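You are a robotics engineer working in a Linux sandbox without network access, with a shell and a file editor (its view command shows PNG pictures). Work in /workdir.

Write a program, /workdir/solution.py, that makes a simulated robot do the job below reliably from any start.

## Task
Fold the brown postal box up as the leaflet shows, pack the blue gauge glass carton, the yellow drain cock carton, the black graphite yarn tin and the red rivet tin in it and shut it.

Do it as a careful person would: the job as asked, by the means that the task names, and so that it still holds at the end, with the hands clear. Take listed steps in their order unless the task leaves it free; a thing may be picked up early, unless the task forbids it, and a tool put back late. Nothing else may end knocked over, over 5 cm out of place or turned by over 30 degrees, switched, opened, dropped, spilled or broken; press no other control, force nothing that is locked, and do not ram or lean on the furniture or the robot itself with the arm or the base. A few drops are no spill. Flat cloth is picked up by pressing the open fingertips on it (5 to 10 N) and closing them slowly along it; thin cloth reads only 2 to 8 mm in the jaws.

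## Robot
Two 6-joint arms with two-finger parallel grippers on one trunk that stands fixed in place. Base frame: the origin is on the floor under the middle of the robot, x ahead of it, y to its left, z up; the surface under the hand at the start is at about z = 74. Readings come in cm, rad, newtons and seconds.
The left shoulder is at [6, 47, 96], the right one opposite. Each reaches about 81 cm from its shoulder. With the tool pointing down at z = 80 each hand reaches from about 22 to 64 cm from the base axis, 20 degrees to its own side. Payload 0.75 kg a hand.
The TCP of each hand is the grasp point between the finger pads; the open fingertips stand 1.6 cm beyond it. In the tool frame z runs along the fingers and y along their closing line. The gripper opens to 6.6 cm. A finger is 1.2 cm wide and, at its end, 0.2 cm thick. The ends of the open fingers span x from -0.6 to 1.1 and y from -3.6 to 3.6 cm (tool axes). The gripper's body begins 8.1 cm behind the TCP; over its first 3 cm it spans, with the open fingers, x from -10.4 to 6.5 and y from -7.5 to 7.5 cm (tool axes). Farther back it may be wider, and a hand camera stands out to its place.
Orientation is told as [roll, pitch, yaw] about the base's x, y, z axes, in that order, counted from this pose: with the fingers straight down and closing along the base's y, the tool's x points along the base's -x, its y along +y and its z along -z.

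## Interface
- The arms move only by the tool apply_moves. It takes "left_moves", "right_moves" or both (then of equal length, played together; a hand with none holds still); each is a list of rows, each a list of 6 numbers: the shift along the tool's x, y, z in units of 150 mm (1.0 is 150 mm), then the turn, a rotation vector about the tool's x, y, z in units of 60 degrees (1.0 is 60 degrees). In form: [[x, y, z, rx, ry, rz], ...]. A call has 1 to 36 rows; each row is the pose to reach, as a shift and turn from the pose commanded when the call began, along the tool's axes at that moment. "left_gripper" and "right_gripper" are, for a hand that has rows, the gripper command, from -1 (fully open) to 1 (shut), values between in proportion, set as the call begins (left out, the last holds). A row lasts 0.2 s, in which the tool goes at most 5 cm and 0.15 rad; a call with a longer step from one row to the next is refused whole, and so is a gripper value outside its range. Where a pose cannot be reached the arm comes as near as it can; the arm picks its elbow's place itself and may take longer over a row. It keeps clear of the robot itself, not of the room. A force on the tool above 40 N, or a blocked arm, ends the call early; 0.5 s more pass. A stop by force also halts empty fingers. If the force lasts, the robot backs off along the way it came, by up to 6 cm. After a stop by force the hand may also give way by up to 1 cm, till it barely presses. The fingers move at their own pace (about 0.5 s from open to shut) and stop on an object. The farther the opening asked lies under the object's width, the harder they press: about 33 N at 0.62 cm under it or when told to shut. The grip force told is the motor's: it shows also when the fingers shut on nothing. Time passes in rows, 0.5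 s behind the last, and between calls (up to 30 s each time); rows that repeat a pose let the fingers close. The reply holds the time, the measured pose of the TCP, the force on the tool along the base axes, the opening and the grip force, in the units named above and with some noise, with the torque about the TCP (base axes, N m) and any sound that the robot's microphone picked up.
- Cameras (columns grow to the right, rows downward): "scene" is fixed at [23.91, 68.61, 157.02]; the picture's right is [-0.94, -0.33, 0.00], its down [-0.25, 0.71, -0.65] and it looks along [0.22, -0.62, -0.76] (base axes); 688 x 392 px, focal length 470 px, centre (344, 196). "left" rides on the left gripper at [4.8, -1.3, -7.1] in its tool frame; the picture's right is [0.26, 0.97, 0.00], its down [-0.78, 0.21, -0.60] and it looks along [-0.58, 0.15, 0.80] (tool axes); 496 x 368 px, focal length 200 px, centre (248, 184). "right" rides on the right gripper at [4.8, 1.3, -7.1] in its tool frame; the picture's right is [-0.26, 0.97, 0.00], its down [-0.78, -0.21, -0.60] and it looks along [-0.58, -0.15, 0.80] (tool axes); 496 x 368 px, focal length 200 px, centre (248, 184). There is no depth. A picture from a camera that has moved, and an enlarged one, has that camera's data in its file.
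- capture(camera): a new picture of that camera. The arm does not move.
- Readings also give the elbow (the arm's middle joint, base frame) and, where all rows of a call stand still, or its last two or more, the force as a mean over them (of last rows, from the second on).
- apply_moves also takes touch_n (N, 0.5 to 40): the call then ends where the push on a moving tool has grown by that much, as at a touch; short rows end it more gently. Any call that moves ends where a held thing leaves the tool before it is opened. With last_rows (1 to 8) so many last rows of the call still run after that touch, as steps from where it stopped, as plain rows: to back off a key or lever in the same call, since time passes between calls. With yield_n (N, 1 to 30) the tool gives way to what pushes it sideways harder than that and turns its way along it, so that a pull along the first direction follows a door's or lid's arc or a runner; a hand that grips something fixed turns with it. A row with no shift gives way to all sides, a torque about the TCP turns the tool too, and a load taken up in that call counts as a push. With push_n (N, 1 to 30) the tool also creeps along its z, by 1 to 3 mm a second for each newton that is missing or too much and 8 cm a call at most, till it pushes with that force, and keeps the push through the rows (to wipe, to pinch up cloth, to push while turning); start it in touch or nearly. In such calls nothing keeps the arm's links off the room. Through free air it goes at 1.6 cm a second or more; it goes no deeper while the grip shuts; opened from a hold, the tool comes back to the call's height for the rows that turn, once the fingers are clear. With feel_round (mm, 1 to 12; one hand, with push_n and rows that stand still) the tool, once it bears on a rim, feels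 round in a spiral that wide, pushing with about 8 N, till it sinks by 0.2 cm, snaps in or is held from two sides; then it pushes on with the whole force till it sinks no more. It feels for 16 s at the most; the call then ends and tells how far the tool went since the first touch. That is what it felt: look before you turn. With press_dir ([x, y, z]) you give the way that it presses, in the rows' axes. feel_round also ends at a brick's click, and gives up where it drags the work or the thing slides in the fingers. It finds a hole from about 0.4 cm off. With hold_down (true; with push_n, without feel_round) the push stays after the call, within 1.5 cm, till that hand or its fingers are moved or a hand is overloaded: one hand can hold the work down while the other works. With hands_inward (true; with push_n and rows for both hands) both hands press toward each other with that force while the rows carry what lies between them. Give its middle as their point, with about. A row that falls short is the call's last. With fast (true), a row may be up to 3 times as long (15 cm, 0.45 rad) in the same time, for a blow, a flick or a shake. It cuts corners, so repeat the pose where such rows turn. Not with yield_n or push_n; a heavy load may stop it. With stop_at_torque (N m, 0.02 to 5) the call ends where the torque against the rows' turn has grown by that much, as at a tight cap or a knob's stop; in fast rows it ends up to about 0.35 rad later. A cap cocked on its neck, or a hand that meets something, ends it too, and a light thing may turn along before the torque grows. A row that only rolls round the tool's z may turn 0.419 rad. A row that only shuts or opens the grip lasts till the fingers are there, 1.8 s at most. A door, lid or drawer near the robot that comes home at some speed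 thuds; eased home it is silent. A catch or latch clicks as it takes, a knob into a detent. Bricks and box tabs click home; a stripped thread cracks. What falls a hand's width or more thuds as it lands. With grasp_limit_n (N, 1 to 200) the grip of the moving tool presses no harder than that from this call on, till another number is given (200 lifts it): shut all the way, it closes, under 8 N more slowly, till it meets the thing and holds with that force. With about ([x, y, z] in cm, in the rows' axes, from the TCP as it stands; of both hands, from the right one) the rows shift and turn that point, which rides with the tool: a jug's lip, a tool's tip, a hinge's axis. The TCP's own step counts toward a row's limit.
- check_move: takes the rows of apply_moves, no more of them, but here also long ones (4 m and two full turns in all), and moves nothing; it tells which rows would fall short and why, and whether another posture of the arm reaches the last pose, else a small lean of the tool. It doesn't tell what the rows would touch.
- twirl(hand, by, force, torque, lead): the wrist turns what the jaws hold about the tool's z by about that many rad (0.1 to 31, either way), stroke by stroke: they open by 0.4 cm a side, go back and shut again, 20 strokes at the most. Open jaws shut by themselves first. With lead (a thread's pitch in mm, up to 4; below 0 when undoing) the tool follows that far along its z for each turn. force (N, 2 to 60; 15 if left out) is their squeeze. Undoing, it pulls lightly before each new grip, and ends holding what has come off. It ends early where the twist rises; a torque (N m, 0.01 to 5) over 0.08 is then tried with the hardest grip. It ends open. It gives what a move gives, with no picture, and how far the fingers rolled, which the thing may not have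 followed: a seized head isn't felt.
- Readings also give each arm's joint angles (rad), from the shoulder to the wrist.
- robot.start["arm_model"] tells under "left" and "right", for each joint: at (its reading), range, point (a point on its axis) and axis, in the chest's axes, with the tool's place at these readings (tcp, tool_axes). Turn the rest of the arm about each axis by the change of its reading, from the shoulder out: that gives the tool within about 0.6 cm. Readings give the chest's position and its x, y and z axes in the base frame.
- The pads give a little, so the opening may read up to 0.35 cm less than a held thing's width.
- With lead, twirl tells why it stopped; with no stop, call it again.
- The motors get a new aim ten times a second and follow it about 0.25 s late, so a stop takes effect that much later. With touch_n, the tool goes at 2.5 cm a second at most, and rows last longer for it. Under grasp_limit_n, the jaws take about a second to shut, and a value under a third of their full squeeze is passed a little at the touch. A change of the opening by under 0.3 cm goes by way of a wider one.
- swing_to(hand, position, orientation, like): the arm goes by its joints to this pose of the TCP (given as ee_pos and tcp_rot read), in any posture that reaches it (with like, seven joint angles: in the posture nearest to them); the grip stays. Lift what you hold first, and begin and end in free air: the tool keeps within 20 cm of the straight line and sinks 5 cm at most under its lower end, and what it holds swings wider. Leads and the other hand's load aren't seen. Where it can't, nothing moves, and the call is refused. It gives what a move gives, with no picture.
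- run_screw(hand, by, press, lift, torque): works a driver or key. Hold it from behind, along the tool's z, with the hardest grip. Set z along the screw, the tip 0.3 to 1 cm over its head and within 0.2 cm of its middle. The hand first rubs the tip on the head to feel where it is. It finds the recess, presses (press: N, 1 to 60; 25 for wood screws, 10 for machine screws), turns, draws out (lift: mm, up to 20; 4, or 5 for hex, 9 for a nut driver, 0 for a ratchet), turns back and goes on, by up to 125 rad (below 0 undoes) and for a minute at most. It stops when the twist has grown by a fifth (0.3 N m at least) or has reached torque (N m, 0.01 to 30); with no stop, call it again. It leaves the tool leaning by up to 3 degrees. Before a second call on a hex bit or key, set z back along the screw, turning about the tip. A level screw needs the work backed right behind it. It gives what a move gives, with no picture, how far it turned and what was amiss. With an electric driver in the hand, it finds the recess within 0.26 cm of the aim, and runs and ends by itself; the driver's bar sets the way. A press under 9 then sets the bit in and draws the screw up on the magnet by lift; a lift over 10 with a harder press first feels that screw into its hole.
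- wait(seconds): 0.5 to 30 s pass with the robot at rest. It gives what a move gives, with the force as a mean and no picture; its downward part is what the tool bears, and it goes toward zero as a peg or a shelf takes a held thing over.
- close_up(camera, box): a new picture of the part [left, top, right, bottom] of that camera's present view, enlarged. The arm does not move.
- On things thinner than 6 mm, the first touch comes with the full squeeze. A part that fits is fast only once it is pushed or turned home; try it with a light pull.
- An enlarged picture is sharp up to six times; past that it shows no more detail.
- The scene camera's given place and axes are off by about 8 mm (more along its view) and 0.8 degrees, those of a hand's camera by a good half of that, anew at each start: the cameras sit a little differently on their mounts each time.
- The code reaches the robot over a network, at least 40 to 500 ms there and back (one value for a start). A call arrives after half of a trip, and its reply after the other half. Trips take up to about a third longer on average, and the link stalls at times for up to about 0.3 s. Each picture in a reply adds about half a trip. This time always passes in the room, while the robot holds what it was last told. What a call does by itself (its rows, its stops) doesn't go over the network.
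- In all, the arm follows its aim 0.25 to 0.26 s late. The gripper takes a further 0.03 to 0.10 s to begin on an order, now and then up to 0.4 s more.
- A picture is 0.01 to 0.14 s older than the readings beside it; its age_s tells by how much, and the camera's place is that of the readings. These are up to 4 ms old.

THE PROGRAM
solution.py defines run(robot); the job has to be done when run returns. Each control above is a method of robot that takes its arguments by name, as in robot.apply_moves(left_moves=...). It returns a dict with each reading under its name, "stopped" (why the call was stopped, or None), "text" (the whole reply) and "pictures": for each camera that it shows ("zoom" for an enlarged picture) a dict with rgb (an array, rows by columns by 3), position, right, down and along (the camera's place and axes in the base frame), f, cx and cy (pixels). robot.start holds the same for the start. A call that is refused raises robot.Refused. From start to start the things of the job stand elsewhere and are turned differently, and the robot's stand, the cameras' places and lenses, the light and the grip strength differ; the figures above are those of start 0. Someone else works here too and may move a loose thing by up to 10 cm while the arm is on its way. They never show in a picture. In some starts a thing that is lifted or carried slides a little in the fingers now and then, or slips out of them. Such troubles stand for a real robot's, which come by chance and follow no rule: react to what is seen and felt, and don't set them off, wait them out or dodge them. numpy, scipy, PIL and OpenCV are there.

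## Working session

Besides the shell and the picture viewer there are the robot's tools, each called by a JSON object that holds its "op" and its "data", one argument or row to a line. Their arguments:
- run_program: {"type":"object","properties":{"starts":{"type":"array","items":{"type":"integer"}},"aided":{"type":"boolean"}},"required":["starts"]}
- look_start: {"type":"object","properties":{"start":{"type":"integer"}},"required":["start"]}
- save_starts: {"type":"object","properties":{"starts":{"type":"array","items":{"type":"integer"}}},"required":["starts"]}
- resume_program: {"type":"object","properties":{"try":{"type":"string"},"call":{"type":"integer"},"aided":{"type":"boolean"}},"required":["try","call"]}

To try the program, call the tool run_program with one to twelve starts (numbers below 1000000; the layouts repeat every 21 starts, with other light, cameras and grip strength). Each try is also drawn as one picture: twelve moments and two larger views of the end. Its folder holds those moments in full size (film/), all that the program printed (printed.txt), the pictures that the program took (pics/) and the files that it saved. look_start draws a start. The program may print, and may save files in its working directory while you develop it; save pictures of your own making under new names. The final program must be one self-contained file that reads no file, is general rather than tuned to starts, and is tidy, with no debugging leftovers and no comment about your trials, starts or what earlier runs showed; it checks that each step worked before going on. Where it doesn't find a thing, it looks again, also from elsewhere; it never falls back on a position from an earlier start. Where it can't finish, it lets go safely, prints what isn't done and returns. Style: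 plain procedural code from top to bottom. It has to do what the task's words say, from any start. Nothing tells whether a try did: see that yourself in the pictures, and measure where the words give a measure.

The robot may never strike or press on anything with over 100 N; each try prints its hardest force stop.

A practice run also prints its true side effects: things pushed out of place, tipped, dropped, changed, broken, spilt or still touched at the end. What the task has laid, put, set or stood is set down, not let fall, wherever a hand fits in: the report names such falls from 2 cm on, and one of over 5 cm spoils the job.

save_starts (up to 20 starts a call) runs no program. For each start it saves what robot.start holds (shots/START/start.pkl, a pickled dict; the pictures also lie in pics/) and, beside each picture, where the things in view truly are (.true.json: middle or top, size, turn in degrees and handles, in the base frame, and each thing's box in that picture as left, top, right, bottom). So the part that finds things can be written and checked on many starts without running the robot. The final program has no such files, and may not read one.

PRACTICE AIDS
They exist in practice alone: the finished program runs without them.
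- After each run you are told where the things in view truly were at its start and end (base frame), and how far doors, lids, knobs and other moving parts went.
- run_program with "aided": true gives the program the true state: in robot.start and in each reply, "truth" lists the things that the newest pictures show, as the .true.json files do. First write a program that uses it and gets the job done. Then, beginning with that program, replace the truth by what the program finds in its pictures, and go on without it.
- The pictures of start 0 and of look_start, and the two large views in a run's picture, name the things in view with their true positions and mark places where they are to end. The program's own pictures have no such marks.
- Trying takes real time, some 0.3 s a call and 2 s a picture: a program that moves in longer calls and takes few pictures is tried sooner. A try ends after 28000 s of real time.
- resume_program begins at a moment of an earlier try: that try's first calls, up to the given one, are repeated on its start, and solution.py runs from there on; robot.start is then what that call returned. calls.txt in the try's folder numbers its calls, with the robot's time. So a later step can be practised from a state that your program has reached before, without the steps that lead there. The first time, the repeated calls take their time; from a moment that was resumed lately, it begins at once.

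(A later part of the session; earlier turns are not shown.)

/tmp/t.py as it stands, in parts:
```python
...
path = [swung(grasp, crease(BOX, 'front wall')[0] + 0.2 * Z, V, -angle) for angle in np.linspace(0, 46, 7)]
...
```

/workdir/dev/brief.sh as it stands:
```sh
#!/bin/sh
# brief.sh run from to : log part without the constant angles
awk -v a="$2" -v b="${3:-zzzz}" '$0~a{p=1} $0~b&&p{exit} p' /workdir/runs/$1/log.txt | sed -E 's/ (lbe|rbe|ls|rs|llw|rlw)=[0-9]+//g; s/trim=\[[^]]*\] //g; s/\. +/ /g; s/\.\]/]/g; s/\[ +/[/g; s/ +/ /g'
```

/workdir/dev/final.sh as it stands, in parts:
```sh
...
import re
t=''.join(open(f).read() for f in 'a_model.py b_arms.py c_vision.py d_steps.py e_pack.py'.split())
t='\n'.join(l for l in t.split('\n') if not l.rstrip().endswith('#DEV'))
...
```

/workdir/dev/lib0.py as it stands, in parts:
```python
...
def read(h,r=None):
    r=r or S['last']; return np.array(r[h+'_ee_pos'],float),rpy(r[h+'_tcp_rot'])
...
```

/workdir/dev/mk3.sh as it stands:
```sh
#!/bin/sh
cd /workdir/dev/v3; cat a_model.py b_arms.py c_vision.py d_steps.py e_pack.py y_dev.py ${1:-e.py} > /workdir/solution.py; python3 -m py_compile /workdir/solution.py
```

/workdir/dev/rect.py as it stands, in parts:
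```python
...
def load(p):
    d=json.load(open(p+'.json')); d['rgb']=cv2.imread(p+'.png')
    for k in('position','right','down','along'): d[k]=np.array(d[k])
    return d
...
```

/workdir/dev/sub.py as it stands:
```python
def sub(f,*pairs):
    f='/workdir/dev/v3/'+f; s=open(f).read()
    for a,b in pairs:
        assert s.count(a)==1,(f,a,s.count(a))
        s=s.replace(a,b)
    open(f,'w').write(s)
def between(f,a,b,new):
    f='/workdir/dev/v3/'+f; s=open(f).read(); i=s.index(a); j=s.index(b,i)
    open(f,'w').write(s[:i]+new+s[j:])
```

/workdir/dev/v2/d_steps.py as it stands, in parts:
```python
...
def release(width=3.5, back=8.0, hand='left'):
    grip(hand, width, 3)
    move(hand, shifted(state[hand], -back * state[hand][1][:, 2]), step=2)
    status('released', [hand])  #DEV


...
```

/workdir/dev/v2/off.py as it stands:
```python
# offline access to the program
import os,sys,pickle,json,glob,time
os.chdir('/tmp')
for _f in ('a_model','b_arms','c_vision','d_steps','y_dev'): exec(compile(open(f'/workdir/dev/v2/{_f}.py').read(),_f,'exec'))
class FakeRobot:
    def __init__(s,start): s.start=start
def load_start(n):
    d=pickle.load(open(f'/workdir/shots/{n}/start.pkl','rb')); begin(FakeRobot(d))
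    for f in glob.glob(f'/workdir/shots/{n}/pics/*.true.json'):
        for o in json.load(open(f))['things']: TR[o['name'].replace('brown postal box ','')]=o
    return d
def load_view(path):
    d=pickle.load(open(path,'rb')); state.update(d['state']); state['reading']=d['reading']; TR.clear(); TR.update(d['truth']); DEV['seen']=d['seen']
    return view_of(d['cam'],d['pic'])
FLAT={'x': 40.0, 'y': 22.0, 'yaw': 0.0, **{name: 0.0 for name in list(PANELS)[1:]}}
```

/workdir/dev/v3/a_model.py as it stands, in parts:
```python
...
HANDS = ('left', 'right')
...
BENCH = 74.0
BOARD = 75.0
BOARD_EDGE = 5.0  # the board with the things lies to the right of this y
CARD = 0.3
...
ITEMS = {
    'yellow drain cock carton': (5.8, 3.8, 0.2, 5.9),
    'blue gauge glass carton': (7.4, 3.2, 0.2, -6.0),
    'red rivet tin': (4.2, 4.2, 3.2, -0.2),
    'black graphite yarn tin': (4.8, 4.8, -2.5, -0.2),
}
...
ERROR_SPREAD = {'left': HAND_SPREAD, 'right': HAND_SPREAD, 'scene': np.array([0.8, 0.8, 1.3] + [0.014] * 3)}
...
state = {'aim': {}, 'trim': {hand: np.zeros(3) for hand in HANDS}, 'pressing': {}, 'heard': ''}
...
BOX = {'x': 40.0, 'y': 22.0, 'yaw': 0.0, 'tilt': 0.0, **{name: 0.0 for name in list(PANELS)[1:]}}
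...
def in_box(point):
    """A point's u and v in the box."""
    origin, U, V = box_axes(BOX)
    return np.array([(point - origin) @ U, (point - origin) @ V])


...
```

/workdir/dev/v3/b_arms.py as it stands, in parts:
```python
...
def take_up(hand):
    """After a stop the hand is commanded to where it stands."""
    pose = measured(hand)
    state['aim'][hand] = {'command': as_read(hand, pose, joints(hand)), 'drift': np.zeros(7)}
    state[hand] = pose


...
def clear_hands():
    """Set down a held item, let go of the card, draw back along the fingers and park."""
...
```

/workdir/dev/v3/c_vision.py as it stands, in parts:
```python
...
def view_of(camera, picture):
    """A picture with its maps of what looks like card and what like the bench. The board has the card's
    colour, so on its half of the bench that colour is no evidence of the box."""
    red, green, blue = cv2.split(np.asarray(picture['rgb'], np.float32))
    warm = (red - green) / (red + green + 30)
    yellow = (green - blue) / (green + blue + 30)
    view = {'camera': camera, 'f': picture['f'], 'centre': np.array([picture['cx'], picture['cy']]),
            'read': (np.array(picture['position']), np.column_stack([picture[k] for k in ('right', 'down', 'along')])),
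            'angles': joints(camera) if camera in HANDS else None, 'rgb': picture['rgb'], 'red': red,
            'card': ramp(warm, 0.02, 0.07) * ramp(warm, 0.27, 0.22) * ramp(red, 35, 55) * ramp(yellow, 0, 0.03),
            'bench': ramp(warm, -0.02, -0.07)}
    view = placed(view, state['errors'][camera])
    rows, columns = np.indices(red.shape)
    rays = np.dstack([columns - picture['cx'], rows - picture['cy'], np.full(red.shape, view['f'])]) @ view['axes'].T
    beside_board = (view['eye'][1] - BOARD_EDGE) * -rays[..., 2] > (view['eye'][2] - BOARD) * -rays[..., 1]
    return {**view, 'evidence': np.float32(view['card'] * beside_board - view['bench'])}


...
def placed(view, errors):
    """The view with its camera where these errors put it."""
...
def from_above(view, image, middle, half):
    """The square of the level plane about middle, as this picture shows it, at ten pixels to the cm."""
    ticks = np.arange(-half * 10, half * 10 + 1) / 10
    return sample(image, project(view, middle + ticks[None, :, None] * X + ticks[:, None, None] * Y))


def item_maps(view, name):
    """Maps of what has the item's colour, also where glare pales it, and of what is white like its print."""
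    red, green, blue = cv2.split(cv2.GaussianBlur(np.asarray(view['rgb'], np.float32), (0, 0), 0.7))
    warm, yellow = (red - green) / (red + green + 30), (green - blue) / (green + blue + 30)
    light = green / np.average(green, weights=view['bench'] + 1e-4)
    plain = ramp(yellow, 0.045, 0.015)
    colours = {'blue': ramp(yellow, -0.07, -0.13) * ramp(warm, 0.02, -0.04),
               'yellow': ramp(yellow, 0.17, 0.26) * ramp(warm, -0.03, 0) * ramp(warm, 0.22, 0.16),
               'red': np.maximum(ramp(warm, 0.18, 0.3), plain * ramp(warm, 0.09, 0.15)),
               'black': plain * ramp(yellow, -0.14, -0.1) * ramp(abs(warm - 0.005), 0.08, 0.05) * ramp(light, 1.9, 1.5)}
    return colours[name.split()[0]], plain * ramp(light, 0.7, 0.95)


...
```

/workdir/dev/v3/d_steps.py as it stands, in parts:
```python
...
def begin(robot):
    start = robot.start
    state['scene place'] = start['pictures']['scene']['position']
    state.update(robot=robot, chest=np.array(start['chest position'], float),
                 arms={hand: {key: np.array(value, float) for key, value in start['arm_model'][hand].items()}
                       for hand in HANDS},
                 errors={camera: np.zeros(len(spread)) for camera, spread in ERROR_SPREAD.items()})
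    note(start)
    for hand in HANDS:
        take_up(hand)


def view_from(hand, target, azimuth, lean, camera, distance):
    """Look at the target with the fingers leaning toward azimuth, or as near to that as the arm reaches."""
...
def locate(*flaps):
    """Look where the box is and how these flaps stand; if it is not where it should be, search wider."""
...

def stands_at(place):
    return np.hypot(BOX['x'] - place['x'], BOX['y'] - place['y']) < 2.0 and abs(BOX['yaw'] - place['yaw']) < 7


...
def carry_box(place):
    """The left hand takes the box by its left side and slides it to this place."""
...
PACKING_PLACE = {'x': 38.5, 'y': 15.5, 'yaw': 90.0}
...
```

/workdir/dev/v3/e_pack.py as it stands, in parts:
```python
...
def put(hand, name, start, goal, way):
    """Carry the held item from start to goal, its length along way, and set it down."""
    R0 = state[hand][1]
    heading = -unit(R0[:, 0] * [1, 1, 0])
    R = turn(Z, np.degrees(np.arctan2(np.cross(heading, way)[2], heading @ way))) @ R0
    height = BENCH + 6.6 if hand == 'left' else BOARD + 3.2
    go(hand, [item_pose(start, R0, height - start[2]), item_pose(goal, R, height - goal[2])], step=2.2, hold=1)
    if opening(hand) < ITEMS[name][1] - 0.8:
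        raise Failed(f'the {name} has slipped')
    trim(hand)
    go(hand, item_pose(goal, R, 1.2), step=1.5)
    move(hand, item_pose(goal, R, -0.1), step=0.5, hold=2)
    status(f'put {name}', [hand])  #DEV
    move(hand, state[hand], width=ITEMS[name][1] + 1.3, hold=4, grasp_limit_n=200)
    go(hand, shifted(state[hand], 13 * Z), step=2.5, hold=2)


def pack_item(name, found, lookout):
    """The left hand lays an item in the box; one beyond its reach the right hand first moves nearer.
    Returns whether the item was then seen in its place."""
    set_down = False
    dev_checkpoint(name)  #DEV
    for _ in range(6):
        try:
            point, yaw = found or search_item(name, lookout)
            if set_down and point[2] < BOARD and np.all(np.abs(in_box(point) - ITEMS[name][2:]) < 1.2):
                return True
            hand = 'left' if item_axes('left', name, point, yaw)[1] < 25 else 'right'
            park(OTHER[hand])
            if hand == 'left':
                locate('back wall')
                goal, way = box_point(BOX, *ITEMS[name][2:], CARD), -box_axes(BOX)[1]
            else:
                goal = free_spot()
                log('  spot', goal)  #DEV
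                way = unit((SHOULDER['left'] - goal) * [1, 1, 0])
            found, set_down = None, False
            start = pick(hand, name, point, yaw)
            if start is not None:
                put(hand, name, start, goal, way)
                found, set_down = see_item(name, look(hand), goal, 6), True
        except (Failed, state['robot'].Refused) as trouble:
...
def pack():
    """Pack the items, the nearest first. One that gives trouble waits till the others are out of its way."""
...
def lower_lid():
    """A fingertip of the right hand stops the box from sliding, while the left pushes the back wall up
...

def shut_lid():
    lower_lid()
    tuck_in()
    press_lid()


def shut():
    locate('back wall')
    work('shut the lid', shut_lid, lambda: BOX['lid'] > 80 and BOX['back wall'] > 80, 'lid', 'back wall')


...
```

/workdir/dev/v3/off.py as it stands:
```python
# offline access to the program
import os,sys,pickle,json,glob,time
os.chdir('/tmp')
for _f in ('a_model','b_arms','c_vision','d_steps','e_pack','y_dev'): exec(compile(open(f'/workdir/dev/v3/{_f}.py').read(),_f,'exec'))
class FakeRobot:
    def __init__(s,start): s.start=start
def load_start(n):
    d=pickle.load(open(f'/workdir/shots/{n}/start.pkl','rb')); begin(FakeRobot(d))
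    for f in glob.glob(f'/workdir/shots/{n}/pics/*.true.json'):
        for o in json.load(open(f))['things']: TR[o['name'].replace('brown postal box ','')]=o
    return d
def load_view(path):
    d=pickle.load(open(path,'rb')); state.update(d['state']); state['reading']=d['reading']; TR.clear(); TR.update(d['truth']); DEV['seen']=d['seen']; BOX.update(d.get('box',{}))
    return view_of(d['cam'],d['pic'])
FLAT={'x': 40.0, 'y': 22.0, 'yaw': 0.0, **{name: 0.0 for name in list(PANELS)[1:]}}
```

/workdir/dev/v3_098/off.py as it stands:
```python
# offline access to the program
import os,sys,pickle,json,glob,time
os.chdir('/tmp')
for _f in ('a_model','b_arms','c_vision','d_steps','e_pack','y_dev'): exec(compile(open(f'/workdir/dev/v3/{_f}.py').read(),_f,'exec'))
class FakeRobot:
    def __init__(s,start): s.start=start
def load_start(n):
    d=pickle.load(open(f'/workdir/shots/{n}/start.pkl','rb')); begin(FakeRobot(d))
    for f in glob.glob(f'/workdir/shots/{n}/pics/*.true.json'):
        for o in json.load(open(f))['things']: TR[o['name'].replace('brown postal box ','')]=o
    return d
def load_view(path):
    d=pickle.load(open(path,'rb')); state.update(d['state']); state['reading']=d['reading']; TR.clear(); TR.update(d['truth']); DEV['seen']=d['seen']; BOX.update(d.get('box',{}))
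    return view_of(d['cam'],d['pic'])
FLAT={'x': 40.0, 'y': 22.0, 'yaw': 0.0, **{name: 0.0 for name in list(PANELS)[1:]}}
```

```bash
cd /workdir; cat > /tmp/ed.py <<'EOF'
exec(open('/workdir/dev/sub.py').read())
sub('a_model.py',("BOARD = 75.0\n","BENCH_COLOUR = np.array([92.0, 112.0, 93.0])\nBOARD = 75.0\n"))
sub('c_vision.py',
("""    red, green, blue = cv2.split(np.asarray(picture['rgb'], np.float32))
""","""    rgb = np.float32(picture['rgb'] * state['gains'][camera])
    red, green, blue = cv2.split(rgb)
"""),
("'rgb': picture['rgb'], 'red'","'rgb': rgb, 'red'"),
("cv2.GaussianBlur(np.asarray(view['rgb'], np.float32), (0, 0), 0.7)","cv2.GaussianBlur(view['rgb'], (0, 0), 0.7)"),
("def item_maps(view, name):",'''def colour_gains(view):
    """The gains that undo a camera's cast, judged by the bench: the greenest large part of the work place."""
    colours = np.column_stack([from_above(view, channel, np.array([45, 10, BENCH]), 35)[::5, ::5].ravel()
                               for channel in cv2.split(cv2.blur(view['rgb'], (3, 3)))])
    colours = colours[colours[:, 1] > 0.5 * np.percentile(colours[colours[:, 1] > 0, 1], 70)]
    greenness = colours[:, 1] / (colours[:, 0] + 1)
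    return BENCH_COLOUR / np.median(colours[greenness > 0.88 * np.percentile(greenness, 90)], axis=0)


def item_maps(view, name):'''))
sub('d_steps.py',
("""                 errors={camera: np.zeros(len(spread)) for camera, spread in ERROR_SPREAD.items()})
""","""                 errors={camera: np.zeros(len(spread)) for camera, spread in ERROR_SPREAD.items()},
                 gains={camera: np.ones(3) for camera in ERROR_SPREAD})
"""),
("""    for hand in HANDS:
        take_up(hand)
""","""    for hand in HANDS:
        take_up(hand)
    for camera in ERROR_SPREAD:
        state['gains'][camera] = colour_gains(view_of(camera, start['pictures'][camera]))
"""))
EOF
python3 /tmp/ed.py; python3 dev/v3/col.py
cat > /tmp/q.py <<'EOF'
exec(open('/workdir/dev/v3/off.py').read())
rows=[]
for n in sorted(map(int,os.listdir('/workdir/shots'))):
    d=load_start(n)
    for cam in ('scene','left','right'):
        v=view_of(cam,d['pictures'][cam]); g=v['rgb'][...,1]; m=cv2.erode(np.uint8(cv2.blur(v['bench'],(5,5))>0.8),np.ones((7,7),np.uint8))>0
        c=v['rgb'][...,0]-g; noise=np.std((c-cv2.blur(c,(5,5)))[m])
        gr=lambda s:np.percentile(np.hypot(*np.gradient(cv2.GaussianBlur(g,(0,0),s))),99.5)
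        rows.append((n,cam,noise,gr(0.5)/gr(2.5),(d['pictures'][cam]['rgb'][...,0]>250).mean(),*state['gains'][cam]))
for cam in('scene','left','right'):
    R=[r for r in rows if r[1]==cam]; A=np.array([r[2:] for r in R])
    for k,nm in enumerate(('noise','sharp','clip','gr','gg','gb')):
        o=np.argsort(A[:,k]); print(cam,nm,np.percentile(A[:,k],[0,5,50,95,100]).round(2),R[o[0]][0],R[o[-1]][0])
EOF
python3 /tmp/q.py
```

```text
scene card 100 warm [0.08 0.08 0.09 0.09 0.09 0.1  0.1 ] yellow [0.06 0.07 0.07 0.07 0.07 0.08 0.08] G [120. 123. 127. 129. 130. 133. 137.]
scene bench 100 warm [-0.09 -0.09 -0.09 -0.08 -0.08 -0.08 -0.08] yellow [0.07 0.08 0.08 0.08 0.08 0.08 0.09] G [112. 113. 114. 114. 115. 117. 120.]
left card 100 warm [0.07 0.08 0.09 0.09 0.09 0.1  0.1 ] yellow [0.07 0.07 0.07 0.07 0.08 0.08 0.08] G [118. 121. 124. 126. 128. 131. 134.]
left bench 100 warm [-0.09 -0.09 -0.09 -0.08 -0.08 -0.08 -0.07] yellow [0.07 0.07 0.08 0.08 0.08 0.08 0.09] G [111. 113. 115. 117. 119. 121. 122.]
right card 92 warm [0.08 0.08 0.09 0.09 0.09 0.1  0.1 ] yellow [0.06 0.07 0.07 0.07 0.07 0.08 0.08] G [120. 123. 128. 131. 135. 140. 151.]
right bench 100 warm [-0.09 -0.09 -0.09 -0.09 -0.08 -0.08 -0.08] yellow [0.08 0.08 0.08 0.08 0.08 0.09 0.09] G [110. 112. 113. 114. 115. 116. 117.]
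bench log [-0.19  0.   -0.18] [0.01 0.   0.01]
card/bench log [[ 0.35  0.37  0.39  0.41  0.44]
 [ 0.    0.    0.    0.    0.  ]
 [-0.01  0.    0.02  0.04  0.05]] [1.01 1.05 1.11 1.2  1.32]
warm [(5, 'l'), (15, 'l'), (138, 'l'), (117, 'l'), (32, 'l'), (125, 'l')]
cold [(119, 'r'), (110, 'r'), (9, 's'), (19, 'r'), (9, 'r'), (127, 'l')]
yellow [(36, 'l'), (109, 'r'), (40, 'r'), (111, 'r'), (705017, 'r'), (137, 'l')]
blue [(16, 'l'), (65007, 'l'), (705017, 'l'), (121, 'l'), (118, 'l'), (129, 'l')]
dark [(104, 'r'), (120, 'r'), (125, 'r'), (33, 'l'), (124, 's'), (15, 'l')]
bright [(109, 'l'), (21, 'l'), (118, 'l'), (132, 'l'), (26, 'l'), (28, 'l')]
scene noise [0.47 0.51 0.63 0.75 0.81] 137 100
scene sharp [3.02 3.19 3.72 4.64 4.77] 10 134
scene clip [0.   0.   0.   0.04 0.06] 1 103
scene gr [0.77 0.83 1.06 1.21 1.43] 137 100
scene gg [0.76 0.84 1.05 1.19 1.36] 103 100
scene gb [0.75 0.85 1.06 1.23 1.39] 103 100
left noise [0.44 0.49 0.59 0.71 0.85] 23 44
left sharp [2.03 2.17 2.82 3.71 4.12] 117 126
left clip [0.   0.   0.   0.05 0.09] 1 44
left gr [0.67 0.82 1.01 1.22 1.42] 44 705017
left gg [0.77 0.84 1.01 1.23 1.39] 23 705017
left gb [0.78 0.83 1.02 1.24 1.39] 23 705017
right noise [0.46 0.5  0.59 0.71 0.84] 995020 27
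right sharp [1.86 1.97 2.47 3.2  3.63] 25 95010
right clip [0.   0.   0.   0.03 0.06] 4 137
right gr [0.67 0.86 1.04 1.24 1.53] 137 27
right gg [0.74 0.85 1.03 1.2  1.46] 137 27
right gb [0.79 0.83 1.04 1.24 1.49] 137 27
```

```bash
cd /workdir; grep -l "left the tool" runs/*/printed.txt runs/*/log.txt 2>/dev/null | tail -20; for s in 43 45 46; do echo == $s; grep -n -i -E "stop|left the" runs/101_start$s/calls.txt | cut -c1-200; done; ls runs/101_start46 runs/101_start46/film; cat dev/v3/evi.py | head -30
```

```text
runs/058_start10/printed.txt
runs/091_start11/printed.txt
runs/101_start43/printed.txt
runs/101_start45/printed.txt
runs/101_start46/printed.txt
runs/058_start10/log.txt
runs/059_start10/log.txt
runs/060_start10/log.txt
runs/061_start10/log.txt
runs/062_start10/log.txt
runs/091_start11/log.txt
runs/094_start3/log.txt
runs/097_start13/log.txt
== 43
== 45
== 46
runs/101_start46:
calls.txt
film
film.png
pics
printed.txt
solution.py

runs/101_start46/film:
00_0s.png
01_36s.png
02_69s.png
03_106s.png
04_148s.png
05_210s.png
06_300s.png
07_415s.png
08_574s.png
09_673s.png
10_790s.png
11_908s.png
exec(open('/workdir/dev/v3/off.py').read())
import re
from multiprocessing import Pool
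if len(sys.argv)>1 and sys.argv[1]!='-': exec(open(sys.argv[1]).read())
jobs=[]
for d in sorted(glob.glob('/workdir/runs/*')):
    if not os.path.exists(d+'/log.txt'): continue
    for n in sorted(set(re.findall(r'item#(\d+) .*err=',open(d+'/log.txt').read()))):
        if os.path.exists(f'{d}/v{int(n):02d}.pkl'): jobs.append((d,int(n)))
def one(j):
    d,n=j; v=load_view(f'{d}/v{n:02d}.pkl'); out=[]
    for name in ITEMS:
        if name not in TR: continue
        c=np.array(TR[name]['centre'])-Z
        if name not in DEV['seen']:
            s,p,y=match_item(name,v,np.array([38.,-2,75]),22); out.append((d[-14:],n,name.split()[0],v['camera'],'absent',s,np.linalg.norm((p-c)[:2]))); continue
        px=project(v,c+2*Z+np.array([[2.5,0,0],[-2.5,0,0],[0,2.5,0],[0,-2.5,0]])); inside=np.all((px>0)&(px<2*v['centre']))
        s,p,y=match_item(name,v,c,15); out.append((d[-14:],n,name.split()[0],v['camera'],'in' if inside else 'edge',s,np.linalg.norm((p-c)[:2])))
    return out
with Pool(8) as P: R=sum(P.map(one,jobs),[])
pickle.dump(R,open('/tmp/evi.pkl','wb'))
for k in ('yellow','blue','red','black'):
    t=np.array([r[5] for r in R if r[2]==k and r[4]=='in' and r[6]<1.0]); f=sorted([(round(r[5],2),r[0].split('/')[-1],r[1],r[3],round(r[6],1)) for r in R if r[2]==k and r[6]>=1.5],reverse=True)
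    e=np.array([r[6] for r in R if r[2]==k and r[4]=='in' and r[5]>.3])
    print(k,len(t),'true pct',np.percentile(t,[2,5,10,25,50]).round(2),'n in',sum(r[2]==k and r[4]=='in' for r in R),'found>.3',len(e),'err',np.percentile(e,[50,90,100]).round(2)); print('   false',f[:5])
```

```bash
cd /workdir; grep -h "left the tool" runs/091_start11/printed.txt runs/058_start10/printed.txt runs/094_start3/log.txt runs/097_start13/log.txt | cut -c1-160; python3 - <<'EOF'
import cv2,glob,numpy as np,re
for s in (43,45,46):
    fs=sorted(glob.glob(f'/workdir/runs/101_start{s}/pics/*.png'))
    print(s,' '.join(f.split('/')[-1][:-4].replace('_left','l').replace('_right','r').replace('_zoom','z').replace('_scene','s') for f in fs[-48:]))
EOF
```

```text
Trying again to pack the red rivet tin: the right hand was stopped: stopped in row 13 (right hand): the held thing left the tool; the commanded pose is now the 
<run_path>.Failed: the right hand was stopped: stopped in row 3 (right hand): the held thing left the tool; the commanded pose is now the measured one
  !! STOP right #211 stopped in row 3 (right hand): the held thing left the tool; the commanded pose is now the measured 
  !! STOP right #224 stopped in row 3 (right hand): the held thing left the tool; the commanded pose is now the measured 
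43 327l 328z 341l 342z 357l 358z 367l 368z 370z 371z 373z 374z 377l 378z 381l 383l 392l 395l 396z 400l 402l 411l 415r 418r 421r 430r 434l 435z 438l 440l 450l 454r 457r 459r 468z 471r 475r 477r 486r 490l 491z 494l 496l 506l 509l 510z 532l 533z
45 293z 308l 309z 322l 323z 336l 337z 352l 353z 363l 364z 366z 367z 368z 369z 372l 373z 376l 378l 388z 391l 392z 395l 397l 407l 410l 411z 414l 416l 426l 429l 430z 433l 435l 444l 448r 452r 454r 463r 467l 468z 471l 473l 483l 486l 487z 509l 510z
46 369z 370z 371z 375r 378r 380r 389r 393l 394z 398l 400l 409l 413r 416r 418r 428r 432l 433z 436l 438l 448z 451l 452z 455l 457l 466l 471r 474r 476r 485r 489l 490z 493l 495l 505l 509r 512r 514r 523r 528l 529z 532l 534l 543l 546l 547z 569l 570z
```

```bash
cd /workdir; python3 - <<'EOF'
import cv2,glob,numpy as np,re
rows=[]
for s,ns in ((43,(459,468,471,477)),(45,(378,388,395,397)),(46,(438,448,455,457))):
    rows.append(np.hstack([cv2.resize(cv2.imread(glob.glob(f'/workdir/runs/101_start{s}/pics/{n}_*.png')[0]),(400,290)) for n in ns]))
cv2.imwrite('/tmp/m.png',np.vstack(rows))
EOF
```

```text
(no output)
```

View /tmp/m.png

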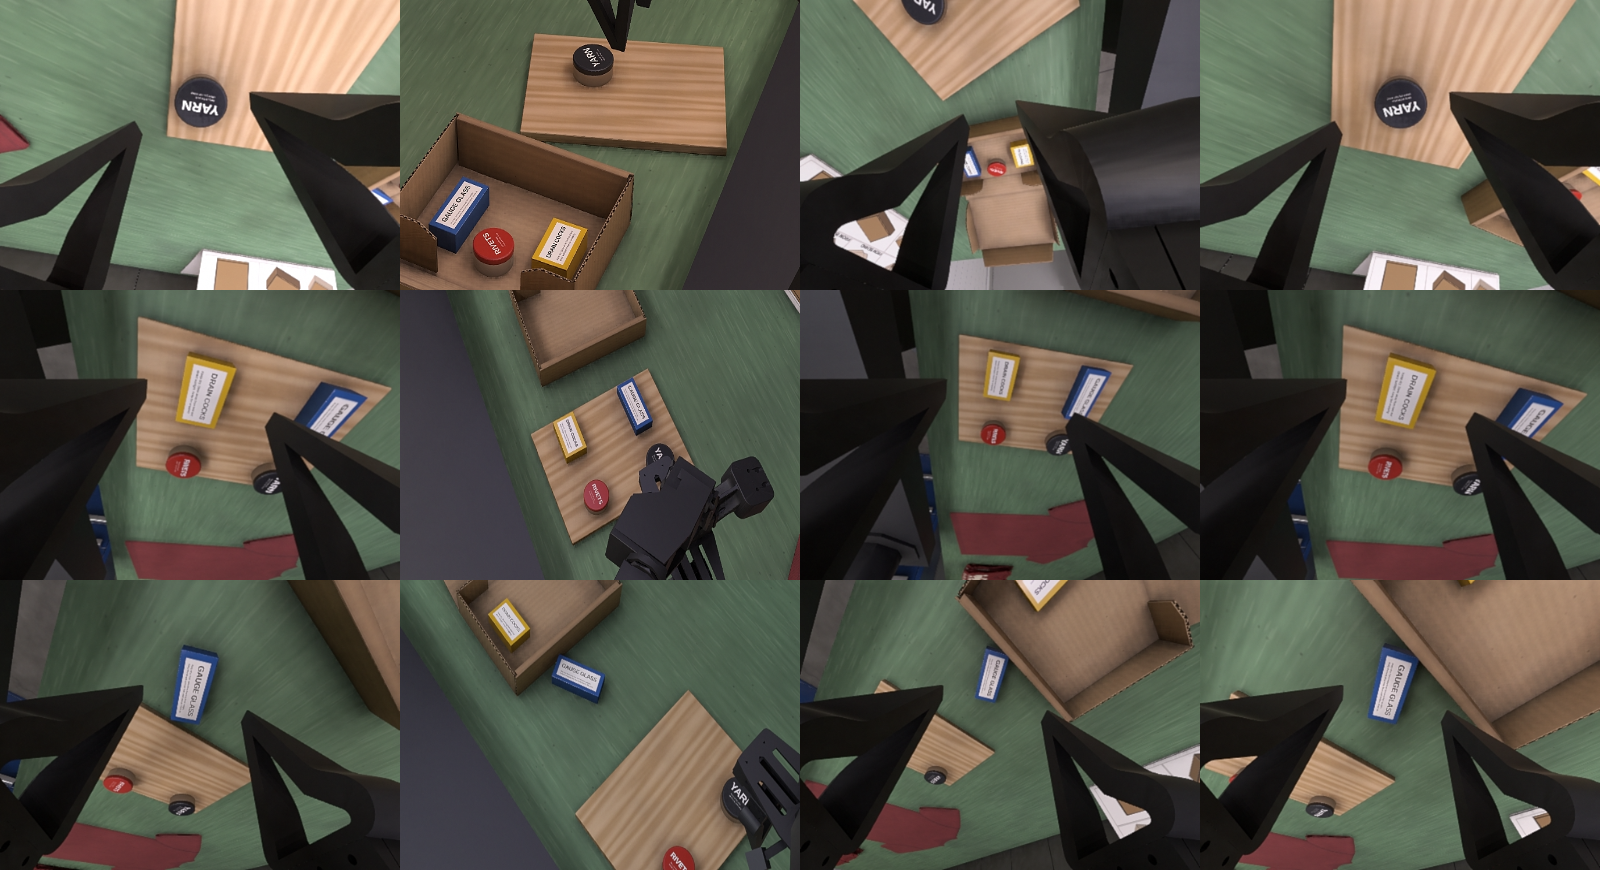

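```bash
cd /workdir; python3 - <<'EOF'
s=open('dev/v3/off.py').read()
s=s.replace("""    return view_of(d['cam'],d['pic'])""","""    if 'gains' not in d['state']:
        n=int(path.split('_start')[1].split('/')[0]); st=pickle.load(open(f'/workdir/shots/{n}/start.pkl','rb'))
        state['gains']={c:np.ones(3) for c in ERROR_SPREAD}; c=d['cam']
        state['gains'][c]=colour_gains(placed(view_of(c,st['pictures'][c]),np.zeros(6)))
    return view_of(d['cam'],d['pic'])""")
open('dev/v3/off.py','w').write(s)
EOF
python3 dev/v3/evi.py 2>&1 | cut -c1-260; sh dev/mk3.sh
```

```text
yellow 213 true pct [0.   0.   0.24 0.43 0.57] n in 332 found>.3 249 err [0.71 1.27 1.73]
   false [(0.64, '099_start4', 23, 'scene', np.float64(2.5)), (0.64, '099_start4', 20, 'scene', np.float64(2.5)), (0.58, '094_start7', 81, 'scene', np.float64(2.2)), (0.58, '094_start7', 79, 'scene', np.float64(2.2)), (0.58, '094_start7', 78, 'scene', np.float
blue 393 true pct [0.   0.   0.   0.24 0.58] n in 485 found>.3 320 err [0.5  1.17 2.46]
   false [(0.65, '097_start8', 61, 'scene', np.float64(1.5)), (0.39, '097_start22', 66, 'left', np.float64(1.9)), (0.37, '098_start18', 69, 'left', np.float64(2.5)), (0.35, '093_start22', 67, 'left', np.float64(2.0)), (0.32, '098_start15', 68, 'left', np.float
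red 294 true pct [0.   0.   0.   0.7  0.86] n in 334 found>.3 263 err [0.45 0.85 1.87]
   false [(0.73, '098_start15', 78, 'left', np.float64(1.7)), (0.71, '098_start15', 69, 'left', np.float64(1.9)), (0.15, '098_start16', 90, 'left', np.float64(6.9)), (0.15, '090_start2', 82, 'left', np.float64(6.7)), (0.12, '091_start10', 85, 'left', np.float6
black 378 true pct [0.2  0.44 0.51 0.62 0.74] n in 430 found>.3 411 err [0.41 1.   1.53]
   false [(0.69, '093_start9', 68, 'left', np.float64(1.5)), (0.29, '093_start33', 67, 'right', np.float64(12.9)), (0.15, '093_start22', 111, 'scene', np.float64(15.9)), (0.15, '093_start22', 107, 'scene', np.float64(16.7)), (0.15, '093_start22', 103, 'scene',
```

{"op": "run_program", "data": {
  "starts": [44],
  "aided": true
}}

```text
start 44: the program ran to its end; ended at 815 s after 450 calls; force stops 0; side effects: none; picture: runs/105_start44/film.png
truly, at the start (base frame, cm): brown postal box middle [43.5, 25.7, 74.1], turned -75.0 degrees; blue gauge glass carton middle [44.3, -0.8, 76.0], turned -92.0 degrees; brown postal box inside top [43.7, 25.7, 74.3], turned -75.0 degrees; yellow drain cock carton middle [32.6, 0.0, 76.0], turned -92.0 degrees; black graphite yarn tin middle [44.0, -10.0, 75.9], turned -92.0 degrees; red rivet tin middle [32.3, -9.2, 75.9], turned -92.0 degrees; order board middle [38.0, -4.4, 74.5], turned -92.0 degrees; brown postal box right front ear middle [37.0, 10.9, 74.1], turned to -0.0 degrees (shut 90.0, open 0.0); brown postal box front wall middle [33.8, 23.0, 74.1], turned to -0.0 degrees (shut 90.0, open 0.0); brown postal box wall top middle [31.2, 22.3, 74.1], turned to -0.0 degrees (shut 90.0, open 0.0); brown postal box left front ear middle [30.3, 35.1, 74.1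], turned to -0.0 degrees (shut 90.0, open 0.0); brown postal box inner wall middle [28.6, 21.6, 74.1], turned to -0.0 degrees (shut 90.0, open 0.0); brown postal box left side middle [40.2, 37.8, 74.1], turned to 0.0 degrees (shut 90.0, open 0.0); brown postal box right side middle [46.9, 13.6, 74.1], turned to 0.0 degrees (shut 90.0, open 0.0); brown postal box back wall middle [53.3, 28.4, 74.1], turned to -0.0 degrees (shut 90.0, open 0.0); brown postal box left back ear middle [49.9, 40.5, 74.1], turned to 0.0 degrees (shut 90.0, open 0.0)
truly, at the end (base frame, cm): brown postal box middle [35.8, 25.8, 74.1], turned 25.0 degrees; blue gauge glass carton middle [45.0, 16.4, 75.0], turned -90.0 degrees; brown postal box inside top [35.7, 26.0, 74.3], turned 25.0 degrees; yellow drain cock carton middle [30.6, 23.5, 75.3], turned -62.0 degrees; black graphite yarn tin middle [37.2, 23.6, 75.2], turned -20.0 degrees; red rivet tin middle [34.7, 28.5, 75.2], turned -96.0 degrees; brown postal box left lid wing middle [19.6, 37.2, 82.2], turned to 85.6 degrees (shut 90.0, open 0.0); brown postal box lid flap middle [25.7, 47.4, 86.2], turned to 61.8 degrees (shut 90.0, open 0.0); brown postal box lid middle [28.3, 42.0, 80.5], turned to -0.9 degrees (shut 90.0, open 0.0); brown postal box left back ear middle [25.9, 29.2, 76.6], turned to 91.2 degrees (shut 90.0, open 0.0); brown postal box left side middle [26.6, 21.5, 76.6], turned to 89.3 degrees (shut 90.0, open 0.0); brown postal box right lid wing middle [37.5, 45.5, 82.2], turned to 84.9 degrees (shut 90.0, open 0.0); brown postal box back wall middle [31.7, 34.6, 75.4], turned to 32.4 degrees (shut 90.0, open 0.0); order board middle [38.0, -4.4, 74.5], turned -92.0 degrees; brown postal box wall top middle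 [38.9, 19.1, 79.0], turned to 90.5 degrees (shut 90.0, open 0.0); brown postal box left front ear middle [32.3, 16.1, 76.6], turned to 89.6 degrees (shut 90.0, open 0.0)
truly, parts that move: brown postal box right front ear turns from 90 (shut) to 0 (open) degrees: -0 at the start, -7.7 to 159.2 on the way, 89.6 at the end; brown postal box front wall turns from 90 (shut) to 0 (open) degrees: -0 at the start, -0 to 91.3 on the way, 89.4 at the end; brown postal box wall top turns from 90 (shut) to 0 (open) degrees: -0 at the start, -0 to 98 on the way, 90.5 at the end; brown postal box left front ear turns from 90 (shut) to 0 (open) degrees: -0 at the start, -8.1 to 157.9 on the way, 89.6 at the end; brown postal box inner wall turns from 90 (shut) to 0 (open) degrees: -0 at the start, -0 to 110.5 on the way, 88.7 at the end; brown postal box left side turns from 90 (shut) to 0 (open) degrees: 0 at the start, 0 to 140.8 on the way, 89.3 at the end; brown postal box right side turns from 90 (shut) to 0 (open) degrees: 0 at the start, -0.1 to 140.5 on the way, 89.4 at the end; brown postal box back wall turns from 90 (shut) to 0 (open) degrees: -0 at the start, -1.7 to 90.6 on the way, 32.4 at the end
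Trying again to shut the lid: it found no way there; nothing moved
Trying again to shut the lid: it found no way there; nothing moved
Trying again to shut the lid: it found no way there; nothing moved
Trying again to shut the lid: it found no way there; nothing moved
Stopped: could not shut the lid. Not done: shut the box.
```

```bash
cd /workdir; sh dev/brief.sh runs/105_start44 "--- yellow" | cut -c1-200 | head -70; cat > /tmp/ng.py <<'EOF'
colour_gains=lambda v: np.ones(3)
EOF
python3 dev/v3/evi.py /tmp/ng.py 2>&1 | grep -v false
```

```text
yellow 216 true pct [0.   0.   0.22 0.41 0.57] n in 338 found>.3 254 err [0.72 1.3  1.77]
blue 404 true pct [0.   0.   0.   0.24 0.59] n in 496 found>.3 328 err [0.5  1.18 2.82]
red 301 true pct [0.   0.   0.   0.7  0.85] n in 345 found>.3 271 err [0.45 0.85 1.87]
black 388 true pct [0.19 0.42 0.48 0.59 0.73] n in 445 found>.3 424 err [0.42 1.   1.53]awk: fatal: cannot open file `/workdir/runs/runs/105_start44/log.txt' for reading: No such file or directory
```

```bash
cd /workdir; sh dev/brief.sh 105_start44 "--- yellow" | cut -c1-200 | head -70
```

```text
--- yellow drain cock carton t=626.4
 seen#62 38.5 15.6 89.7 233/1 err=-0.4,-0.3,-0.3 bw=30/31
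 item#63 yellow left 0.73 [32 -0.1 75 ] 85 err=[-0.6 -0.1 0 ] -3
 item#64 yellow left 0.77 [32 -0.2 75 ] 90 err=[-0.6 -0.2 0 ] 2
[picked yellow drain cock carton] #336 t=648.4 box=[38.9, 15.9, 74.1] 90 lfe=90 rfe=90 fw=89 wt=91 iw=88 bw=31 | l off=[0 -0.1 0.1] F=[-4 8 4] w=3.79
[put yellow drain cock carton] #339 t=654.7 box=[38.9, 15.9, 74.1] 90 lfe=90 rfe=90 fw=89 wt=91 iw=88 bw=31 | l off=[0.1 -0 0.3] F=[1 -2 5] w=3.78
 item#65 yellow left 0.75 [32.3 15.9 74.3] 95 err=[-0.6 -0.2 0 ] 3
--- blue gauge glass carton t=658.9
 seen#67 38.2 15.7 89.5 233/2 err=-0.4,-0.2,0.3 bw=30/31
 item#68 blue left 0.64 [43.7 -1.1 75 ] 90 err=[-0.6 -0.3 0 ] 2
 item#69 blue left 0.71 [43.7 -1.1 75 ] 90 err=[-0.6 -0.3 0 ] 2
[picked blue gauge glass carton] #354 t=677.5 box=[38.6, 15.9, 74.1] 89 lfe=90 rfe=90 fw=89 wt=91 iw=88 bw=31 | l off=[0.1 -0.2 0.2] F=[-1 1 4] w=3.12
[put blue gauge glass carton] #357 t=683.8 box=[36.0, 25.6, 74.1] 115 lfe=90 rfe=90 fw=89 wt=91 iw=88 bw=32 | l off=[0.5 0.1 1 ] F=[-1 3 17] w=3.12
 item#70 blue left 0.76 [44.5 16.1 74.3] 90 err=[-0.5 -0.3 0.3] 0
--- red rivet tin t=688.0
 seen#72 35.6 9.4 97.3 20/177 err=-0.2,-16.4,-17.6 bw=4/32
 seen#74 35.4 25.5 115.1 301/34 err=-0.4,-0.3,0.1 bw=32/32
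 item#75 red left 0.86 [31.5 -9 75 ] 90 err=[-0.8 0.2 0.1] 2
 item#76 red left 0.86 [31.5 -9 75 ] 90 err=[-0.8 0.2 0.1] 2
[picked red rivet tin] #378 t=716.7 box=[35.8, 25.8, 74.1] 115 lfe=90 rfe=90 fw=89 wt=90 iw=89 | l off=[0 -0.1 -0.2] F=[-5 11 3] w=4.07
[put red rivet tin] #381 t=725.1 box=[35.8, 25.8, 74.1] 115 lfe=90 rfe=90 fw=89 wt=90 iw=89 bw=32 | l off=[0.1 -0.1 0.3] F=[0 0 7] w=4.07
 item#77 red left 0.90 [34.3 28.3 74.3] 90 err=[-0.4 -0.2 0.1] 6
--- black graphite yarn tin t=729.1
 spot [31 -3 75]
 item#79 black right 0.76 [43.7 -10.3 75 ] 90 err=[-0.3 -0.3 0.1] 2
 item#80 black right 0.82 [43.7 -10.3 75 ] 90 err=[-0.3 -0.3 0.1] 2
[picked black graphite yarn tin] #396 t=746.7 box=[35.8, 25.8, 74.1] 115 lfe=90 rfe=90 fw=89 wt=90 iw=89 tf=62 | r off=[0 -0 -0.1] F=[-11 -10 3] w=4.57
[put black graphite yarn tin] #399 t=753.0 box=[35.8, 25.8, 74.1] 115 lfe=90 rfe=90 fw=89 wt=90 iw=89 tf=62 | r off=[-0.1 0.1 0.4] F=[2 3 4] w=4.57
 item#81 black right 0.81 [31 -2.9 75 ] 90 err=[-0.2 -0.3 0.1] -71
 seen#83 35.4 25.6 114.9 209/18 err=-0.4,-0.2,0.0 bw=32/32
 item#84 black left 0.53 [30.5 -2.7 75 ] 90 err=[-0.7 -0.1 0.1] -71
 item#85 black left 0.59 [30.5 -2.7 75 ] 90 err=[-0.7 -0.1 0.1] -71
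[picked black graphite yarn tin] #415 t=775.6 box=[35.8, 25.8, 74.1] 115 lfe=90 rfe=90 fw=89 wt=90 iw=89 bw=32 | l off=[0 -0 -0.1] F=[-5 11 4] w=4.65
[put black graphite yarn tin] #418 t=782.9 box=[35.8, 25.8, 74.1] 115 lfe=90 rfe=90 fw=89 wt=90 iw=89 bw=32 | l off=[0.2 0 0.2] F=[2 -2 4] w=4.65
 item#86 black left 0.79 [36.8 23.4 74.3] 90 err=[-0.4 -0.2 0.1] -70
 seen#88 35.4 25.6 114.9 209/18 err=-0.4,-0.2,0.0 bw=32/32
--- shut the lid t=790.9
 !! no posture right [39.38 12.85 85.57]
FAILED it found no way there; nothing moved
 seen#90 35.4 25.6 114.9 210/16 err=-0.4,-0.2,0.0 lid=0/-1 bw=32/32
--- shut the lid t=796.2
 !! no posture right [39.37 12.85 85.57]
FAILED it found no way there; nothing moved
 seen#92 35.4 25.6 114.9 209/17 err=-0.4,-0.2,0.0 lid=0/-1 bw=32/32
--- shut the lid t=801.5
 !! no posture right [39.37 12.86 85.57]
FAILED it found no way there; nothing moved
 seen#94 35.4 25.6 114.9 209/17 err=-0.4,-0.2,0.0 lid=0/-1 bw=32/32
--- shut the lid t=806.9
 !! no posture right [39.37 12.87 85.57]
FAILED it found no way there; nothing moved
 seen#96 35.4 25.6 114.9 209/16 err=-0.4,-0.2,0.0 lid=0/-1 bw=32/32
end 814.5 real=1195
```

```bash
cd /workdir; python3 - <<'EOF'
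import pickle,numpy as np
st=pickle.load(open('runs/105_start44/states.pkl','rb'))
for k in sorted(st):
    if 647<k<660 or 673<k<689:
        a,TR,DEV,B=pickle.loads(st[k]); n='blue gauge glass carton' if k>670 else 'yellow drain cock carton'; o=TR[n]; b=TR['brown postal box']
        print(k,DEV['calls']-1,o['centre'],o['yaw'],o['tilt'],n in DEV['seen'],'| box',b['centre'],b['yaw'],'| goal',a['left'][0].round(1),a['left'][1][:,2].round(2),a['trim']['left'].round(1))
EOF
```

```text
648.4 336 [32.6, 0.0, 76.0] -92.0 0 True | box [38.9, 15.9, 74.1] 0.0 | goal [32.  -0.4 77. ] [ 0.  0. -1.] [-0.  -0.1  0.2]
651.5 337 [33.0, 16.2, 81.3] -87.0 0 True | box [38.9, 15.9, 74.1] 0.0 | goal [32.6 15.6 82.6] [ 0.  0. -1.] [-0.  -0.1  0.2]
653.0 338 [33.1, 16.1, 76.6] -87.0 0 True | box [38.9, 15.9, 74.1] 0.0 | goal [32.6 15.6 77.5] [ 0.  0. -1.] [ 0.  -0.1  0.3]
654.7 339 [33.1, 16.1, 75.3] -88.0 0 True | box [38.9, 15.9, 74.1] 0.0 | goal [32.6 15.6 76.2] [ 0.  0. -1.] [ 0.  -0.1  0.3]
656.6 340 [33.0, 16.1, 75.3] -87.0 0 True | box [38.7, 15.9, 74.1] 0.0 | goal [32.6 15.6 76.2] [ 0.  0. -1.] [ 0.  -0.1  0.3]
658.9 342 [32.9, 16.1, 75.3] -88.0 0 True | box [38.6, 15.9, 74.1] -1.0 | goal [32.6 15.6 89.2] [ 0.  0. -1.] [ 0.  -0.1  0.3]
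674.4 353 [44.3, -0.8, 76.0] -92.0 0 True | box [38.6, 15.9, 74.1] -1.0 | goal [43.7 -1.1 77. ] [-0.   -0.34 -0.94] [-0.  -0.1  0.1]
677.5 354 [44.4, -0.8, 76.0] -92.0 0 True | box [38.6, 15.9, 74.1] -1.0 | goal [43.7 -1.1 77. ] [-0.   -0.34 -0.94] [-0.  -0.1  0.1]
680.6 355 [44.7, 16.3, 80.1] -91.0 1 True | box [36.1, 25.2, 74.1] 25.0 | goal [44.2 15.9 82.6] [-0.   -0.34 -0.94] [-0.  -0.1  0.1]
682.1 356 [45.1, 16.6, 75.8] -91.0 13 True | box [36.0, 25.6, 74.1] 25.0 | goal [44.2 15.9 77.5] [-0.   -0.34 -0.94] [-0.  -0.1  0.2]
683.8 357 [45.1, 16.4, 75.0] -91.0 0 True | box [36.0, 25.6, 74.1] 25.0 | goal [44.2 15.9 76.2] [-0.   -0.34 -0.94] [-0.  -0.1  0.2]
685.7 358 [45.1, 16.4, 75.0] -91.0 0 True | box [35.9, 25.6, 74.1] 25.0 | goal [44.2 15.9 76.2] [-0.   -0.34 -0.94] [-0.  -0.1  0.2]
688.0 360 [45.0, 16.4, 75.0] -90.0 0 True | box [35.8, 25.8, 74.1] 25.0 | goal [44.2 15.9 89.2] [-0.   -0.34 -0.94] [-0.  -0.1  0.2]
```

```bash
cd /workdir; cat > /tmp/ed.py <<'EOF'
exec(open('/workdir/dev/sub.py').read())
sub('e_pack.py',
("""    height = BENCH + 6.6 if hand == 'left' else BOARD + 3.2
""","""    height = BENCH + 8.2 if hand == 'left' else BOARD + 4.2  # with room for the item to slide in the jaws
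"""),
("""            if set_down and point[2] < BOARD and np.all(np.abs(in_box(point) - ITEMS[name][2:]) < 1.2):
                return True
""",""),
("""                locate('back wall')
                goal, way""","""                locate('back wall')
                if set_down and point[2] < BOARD and np.all(np.abs(in_box(point) - ITEMS[name][2:]) < 1.2):
                    return True
                goal, way"""),
("""def shut_lid():
    lower_lid()
""","""def shut_lid():
    if not stands_at(PACKING_PLACE, 3.0, 10):
        carry_box(PACKING_PLACE)
        release('left', 2.5)
        locate('back wall')
    lower_lid()
"""),
("""def shut():
    locate('back wall')
""","""def shut():
"""))
sub('d_steps.py',
("""def stands_at(place):
    return np.hypot(BOX['x'] - place['x'], BOX['y'] - place['y']) < 2.0 and abs(BOX['yaw'] - place['yaw']) < 7
""","""def stands_at(place, distance=2.0, degrees=7):
    away = np.hypot(BOX['x'] - place['x'], BOX['y'] - place['y'])
    return away < distance and abs(BOX['yaw'] - place['yaw']) < degrees
"""))
EOF
python3 /tmp/ed.py; grep -n "^32[0-9] " runs/105_start44/calls.txt | tr '\n' ';'; grep -n -B3 -e "--- yellow" runs/105_start44/log.txt | cut -c1-120
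cat > dev/v3/e.py <<'EOF'
RESUME='/workdir/runs/105_start44'
def body(robot):
    pack()
    shut()
    clear_hands()
EOF
sh dev/mk3.sh
```

```text
320:320 626.4 s swing_to;321:321 626.6 s close_up;322:322 628.7 s close_up;323:323 630.8 s close_up;324:324 631.1 s close_up;325:325 632.7 s swing_to;326:326 633.9 s wait;327:327 634.0 s capture;328:328 634.4 s close_up;329:329 636.7 s swing_to;102-   item#58 blue scene 0.47 [44.  -1.4 75. ] 90 err=[-0.3 -0.6  0. ] 2
103-   item#59 red scene 0.74 [32.  -9.4 75. ] 90 err=[-0.3 -0.2  0.1] 2
104-   item#60 black scene 0.81 [ 43.7 -10.3  75. ] 90 err=[-0.3 -0.3  0.1] 2
105:--- yellow drain cock carton t=626.4
```

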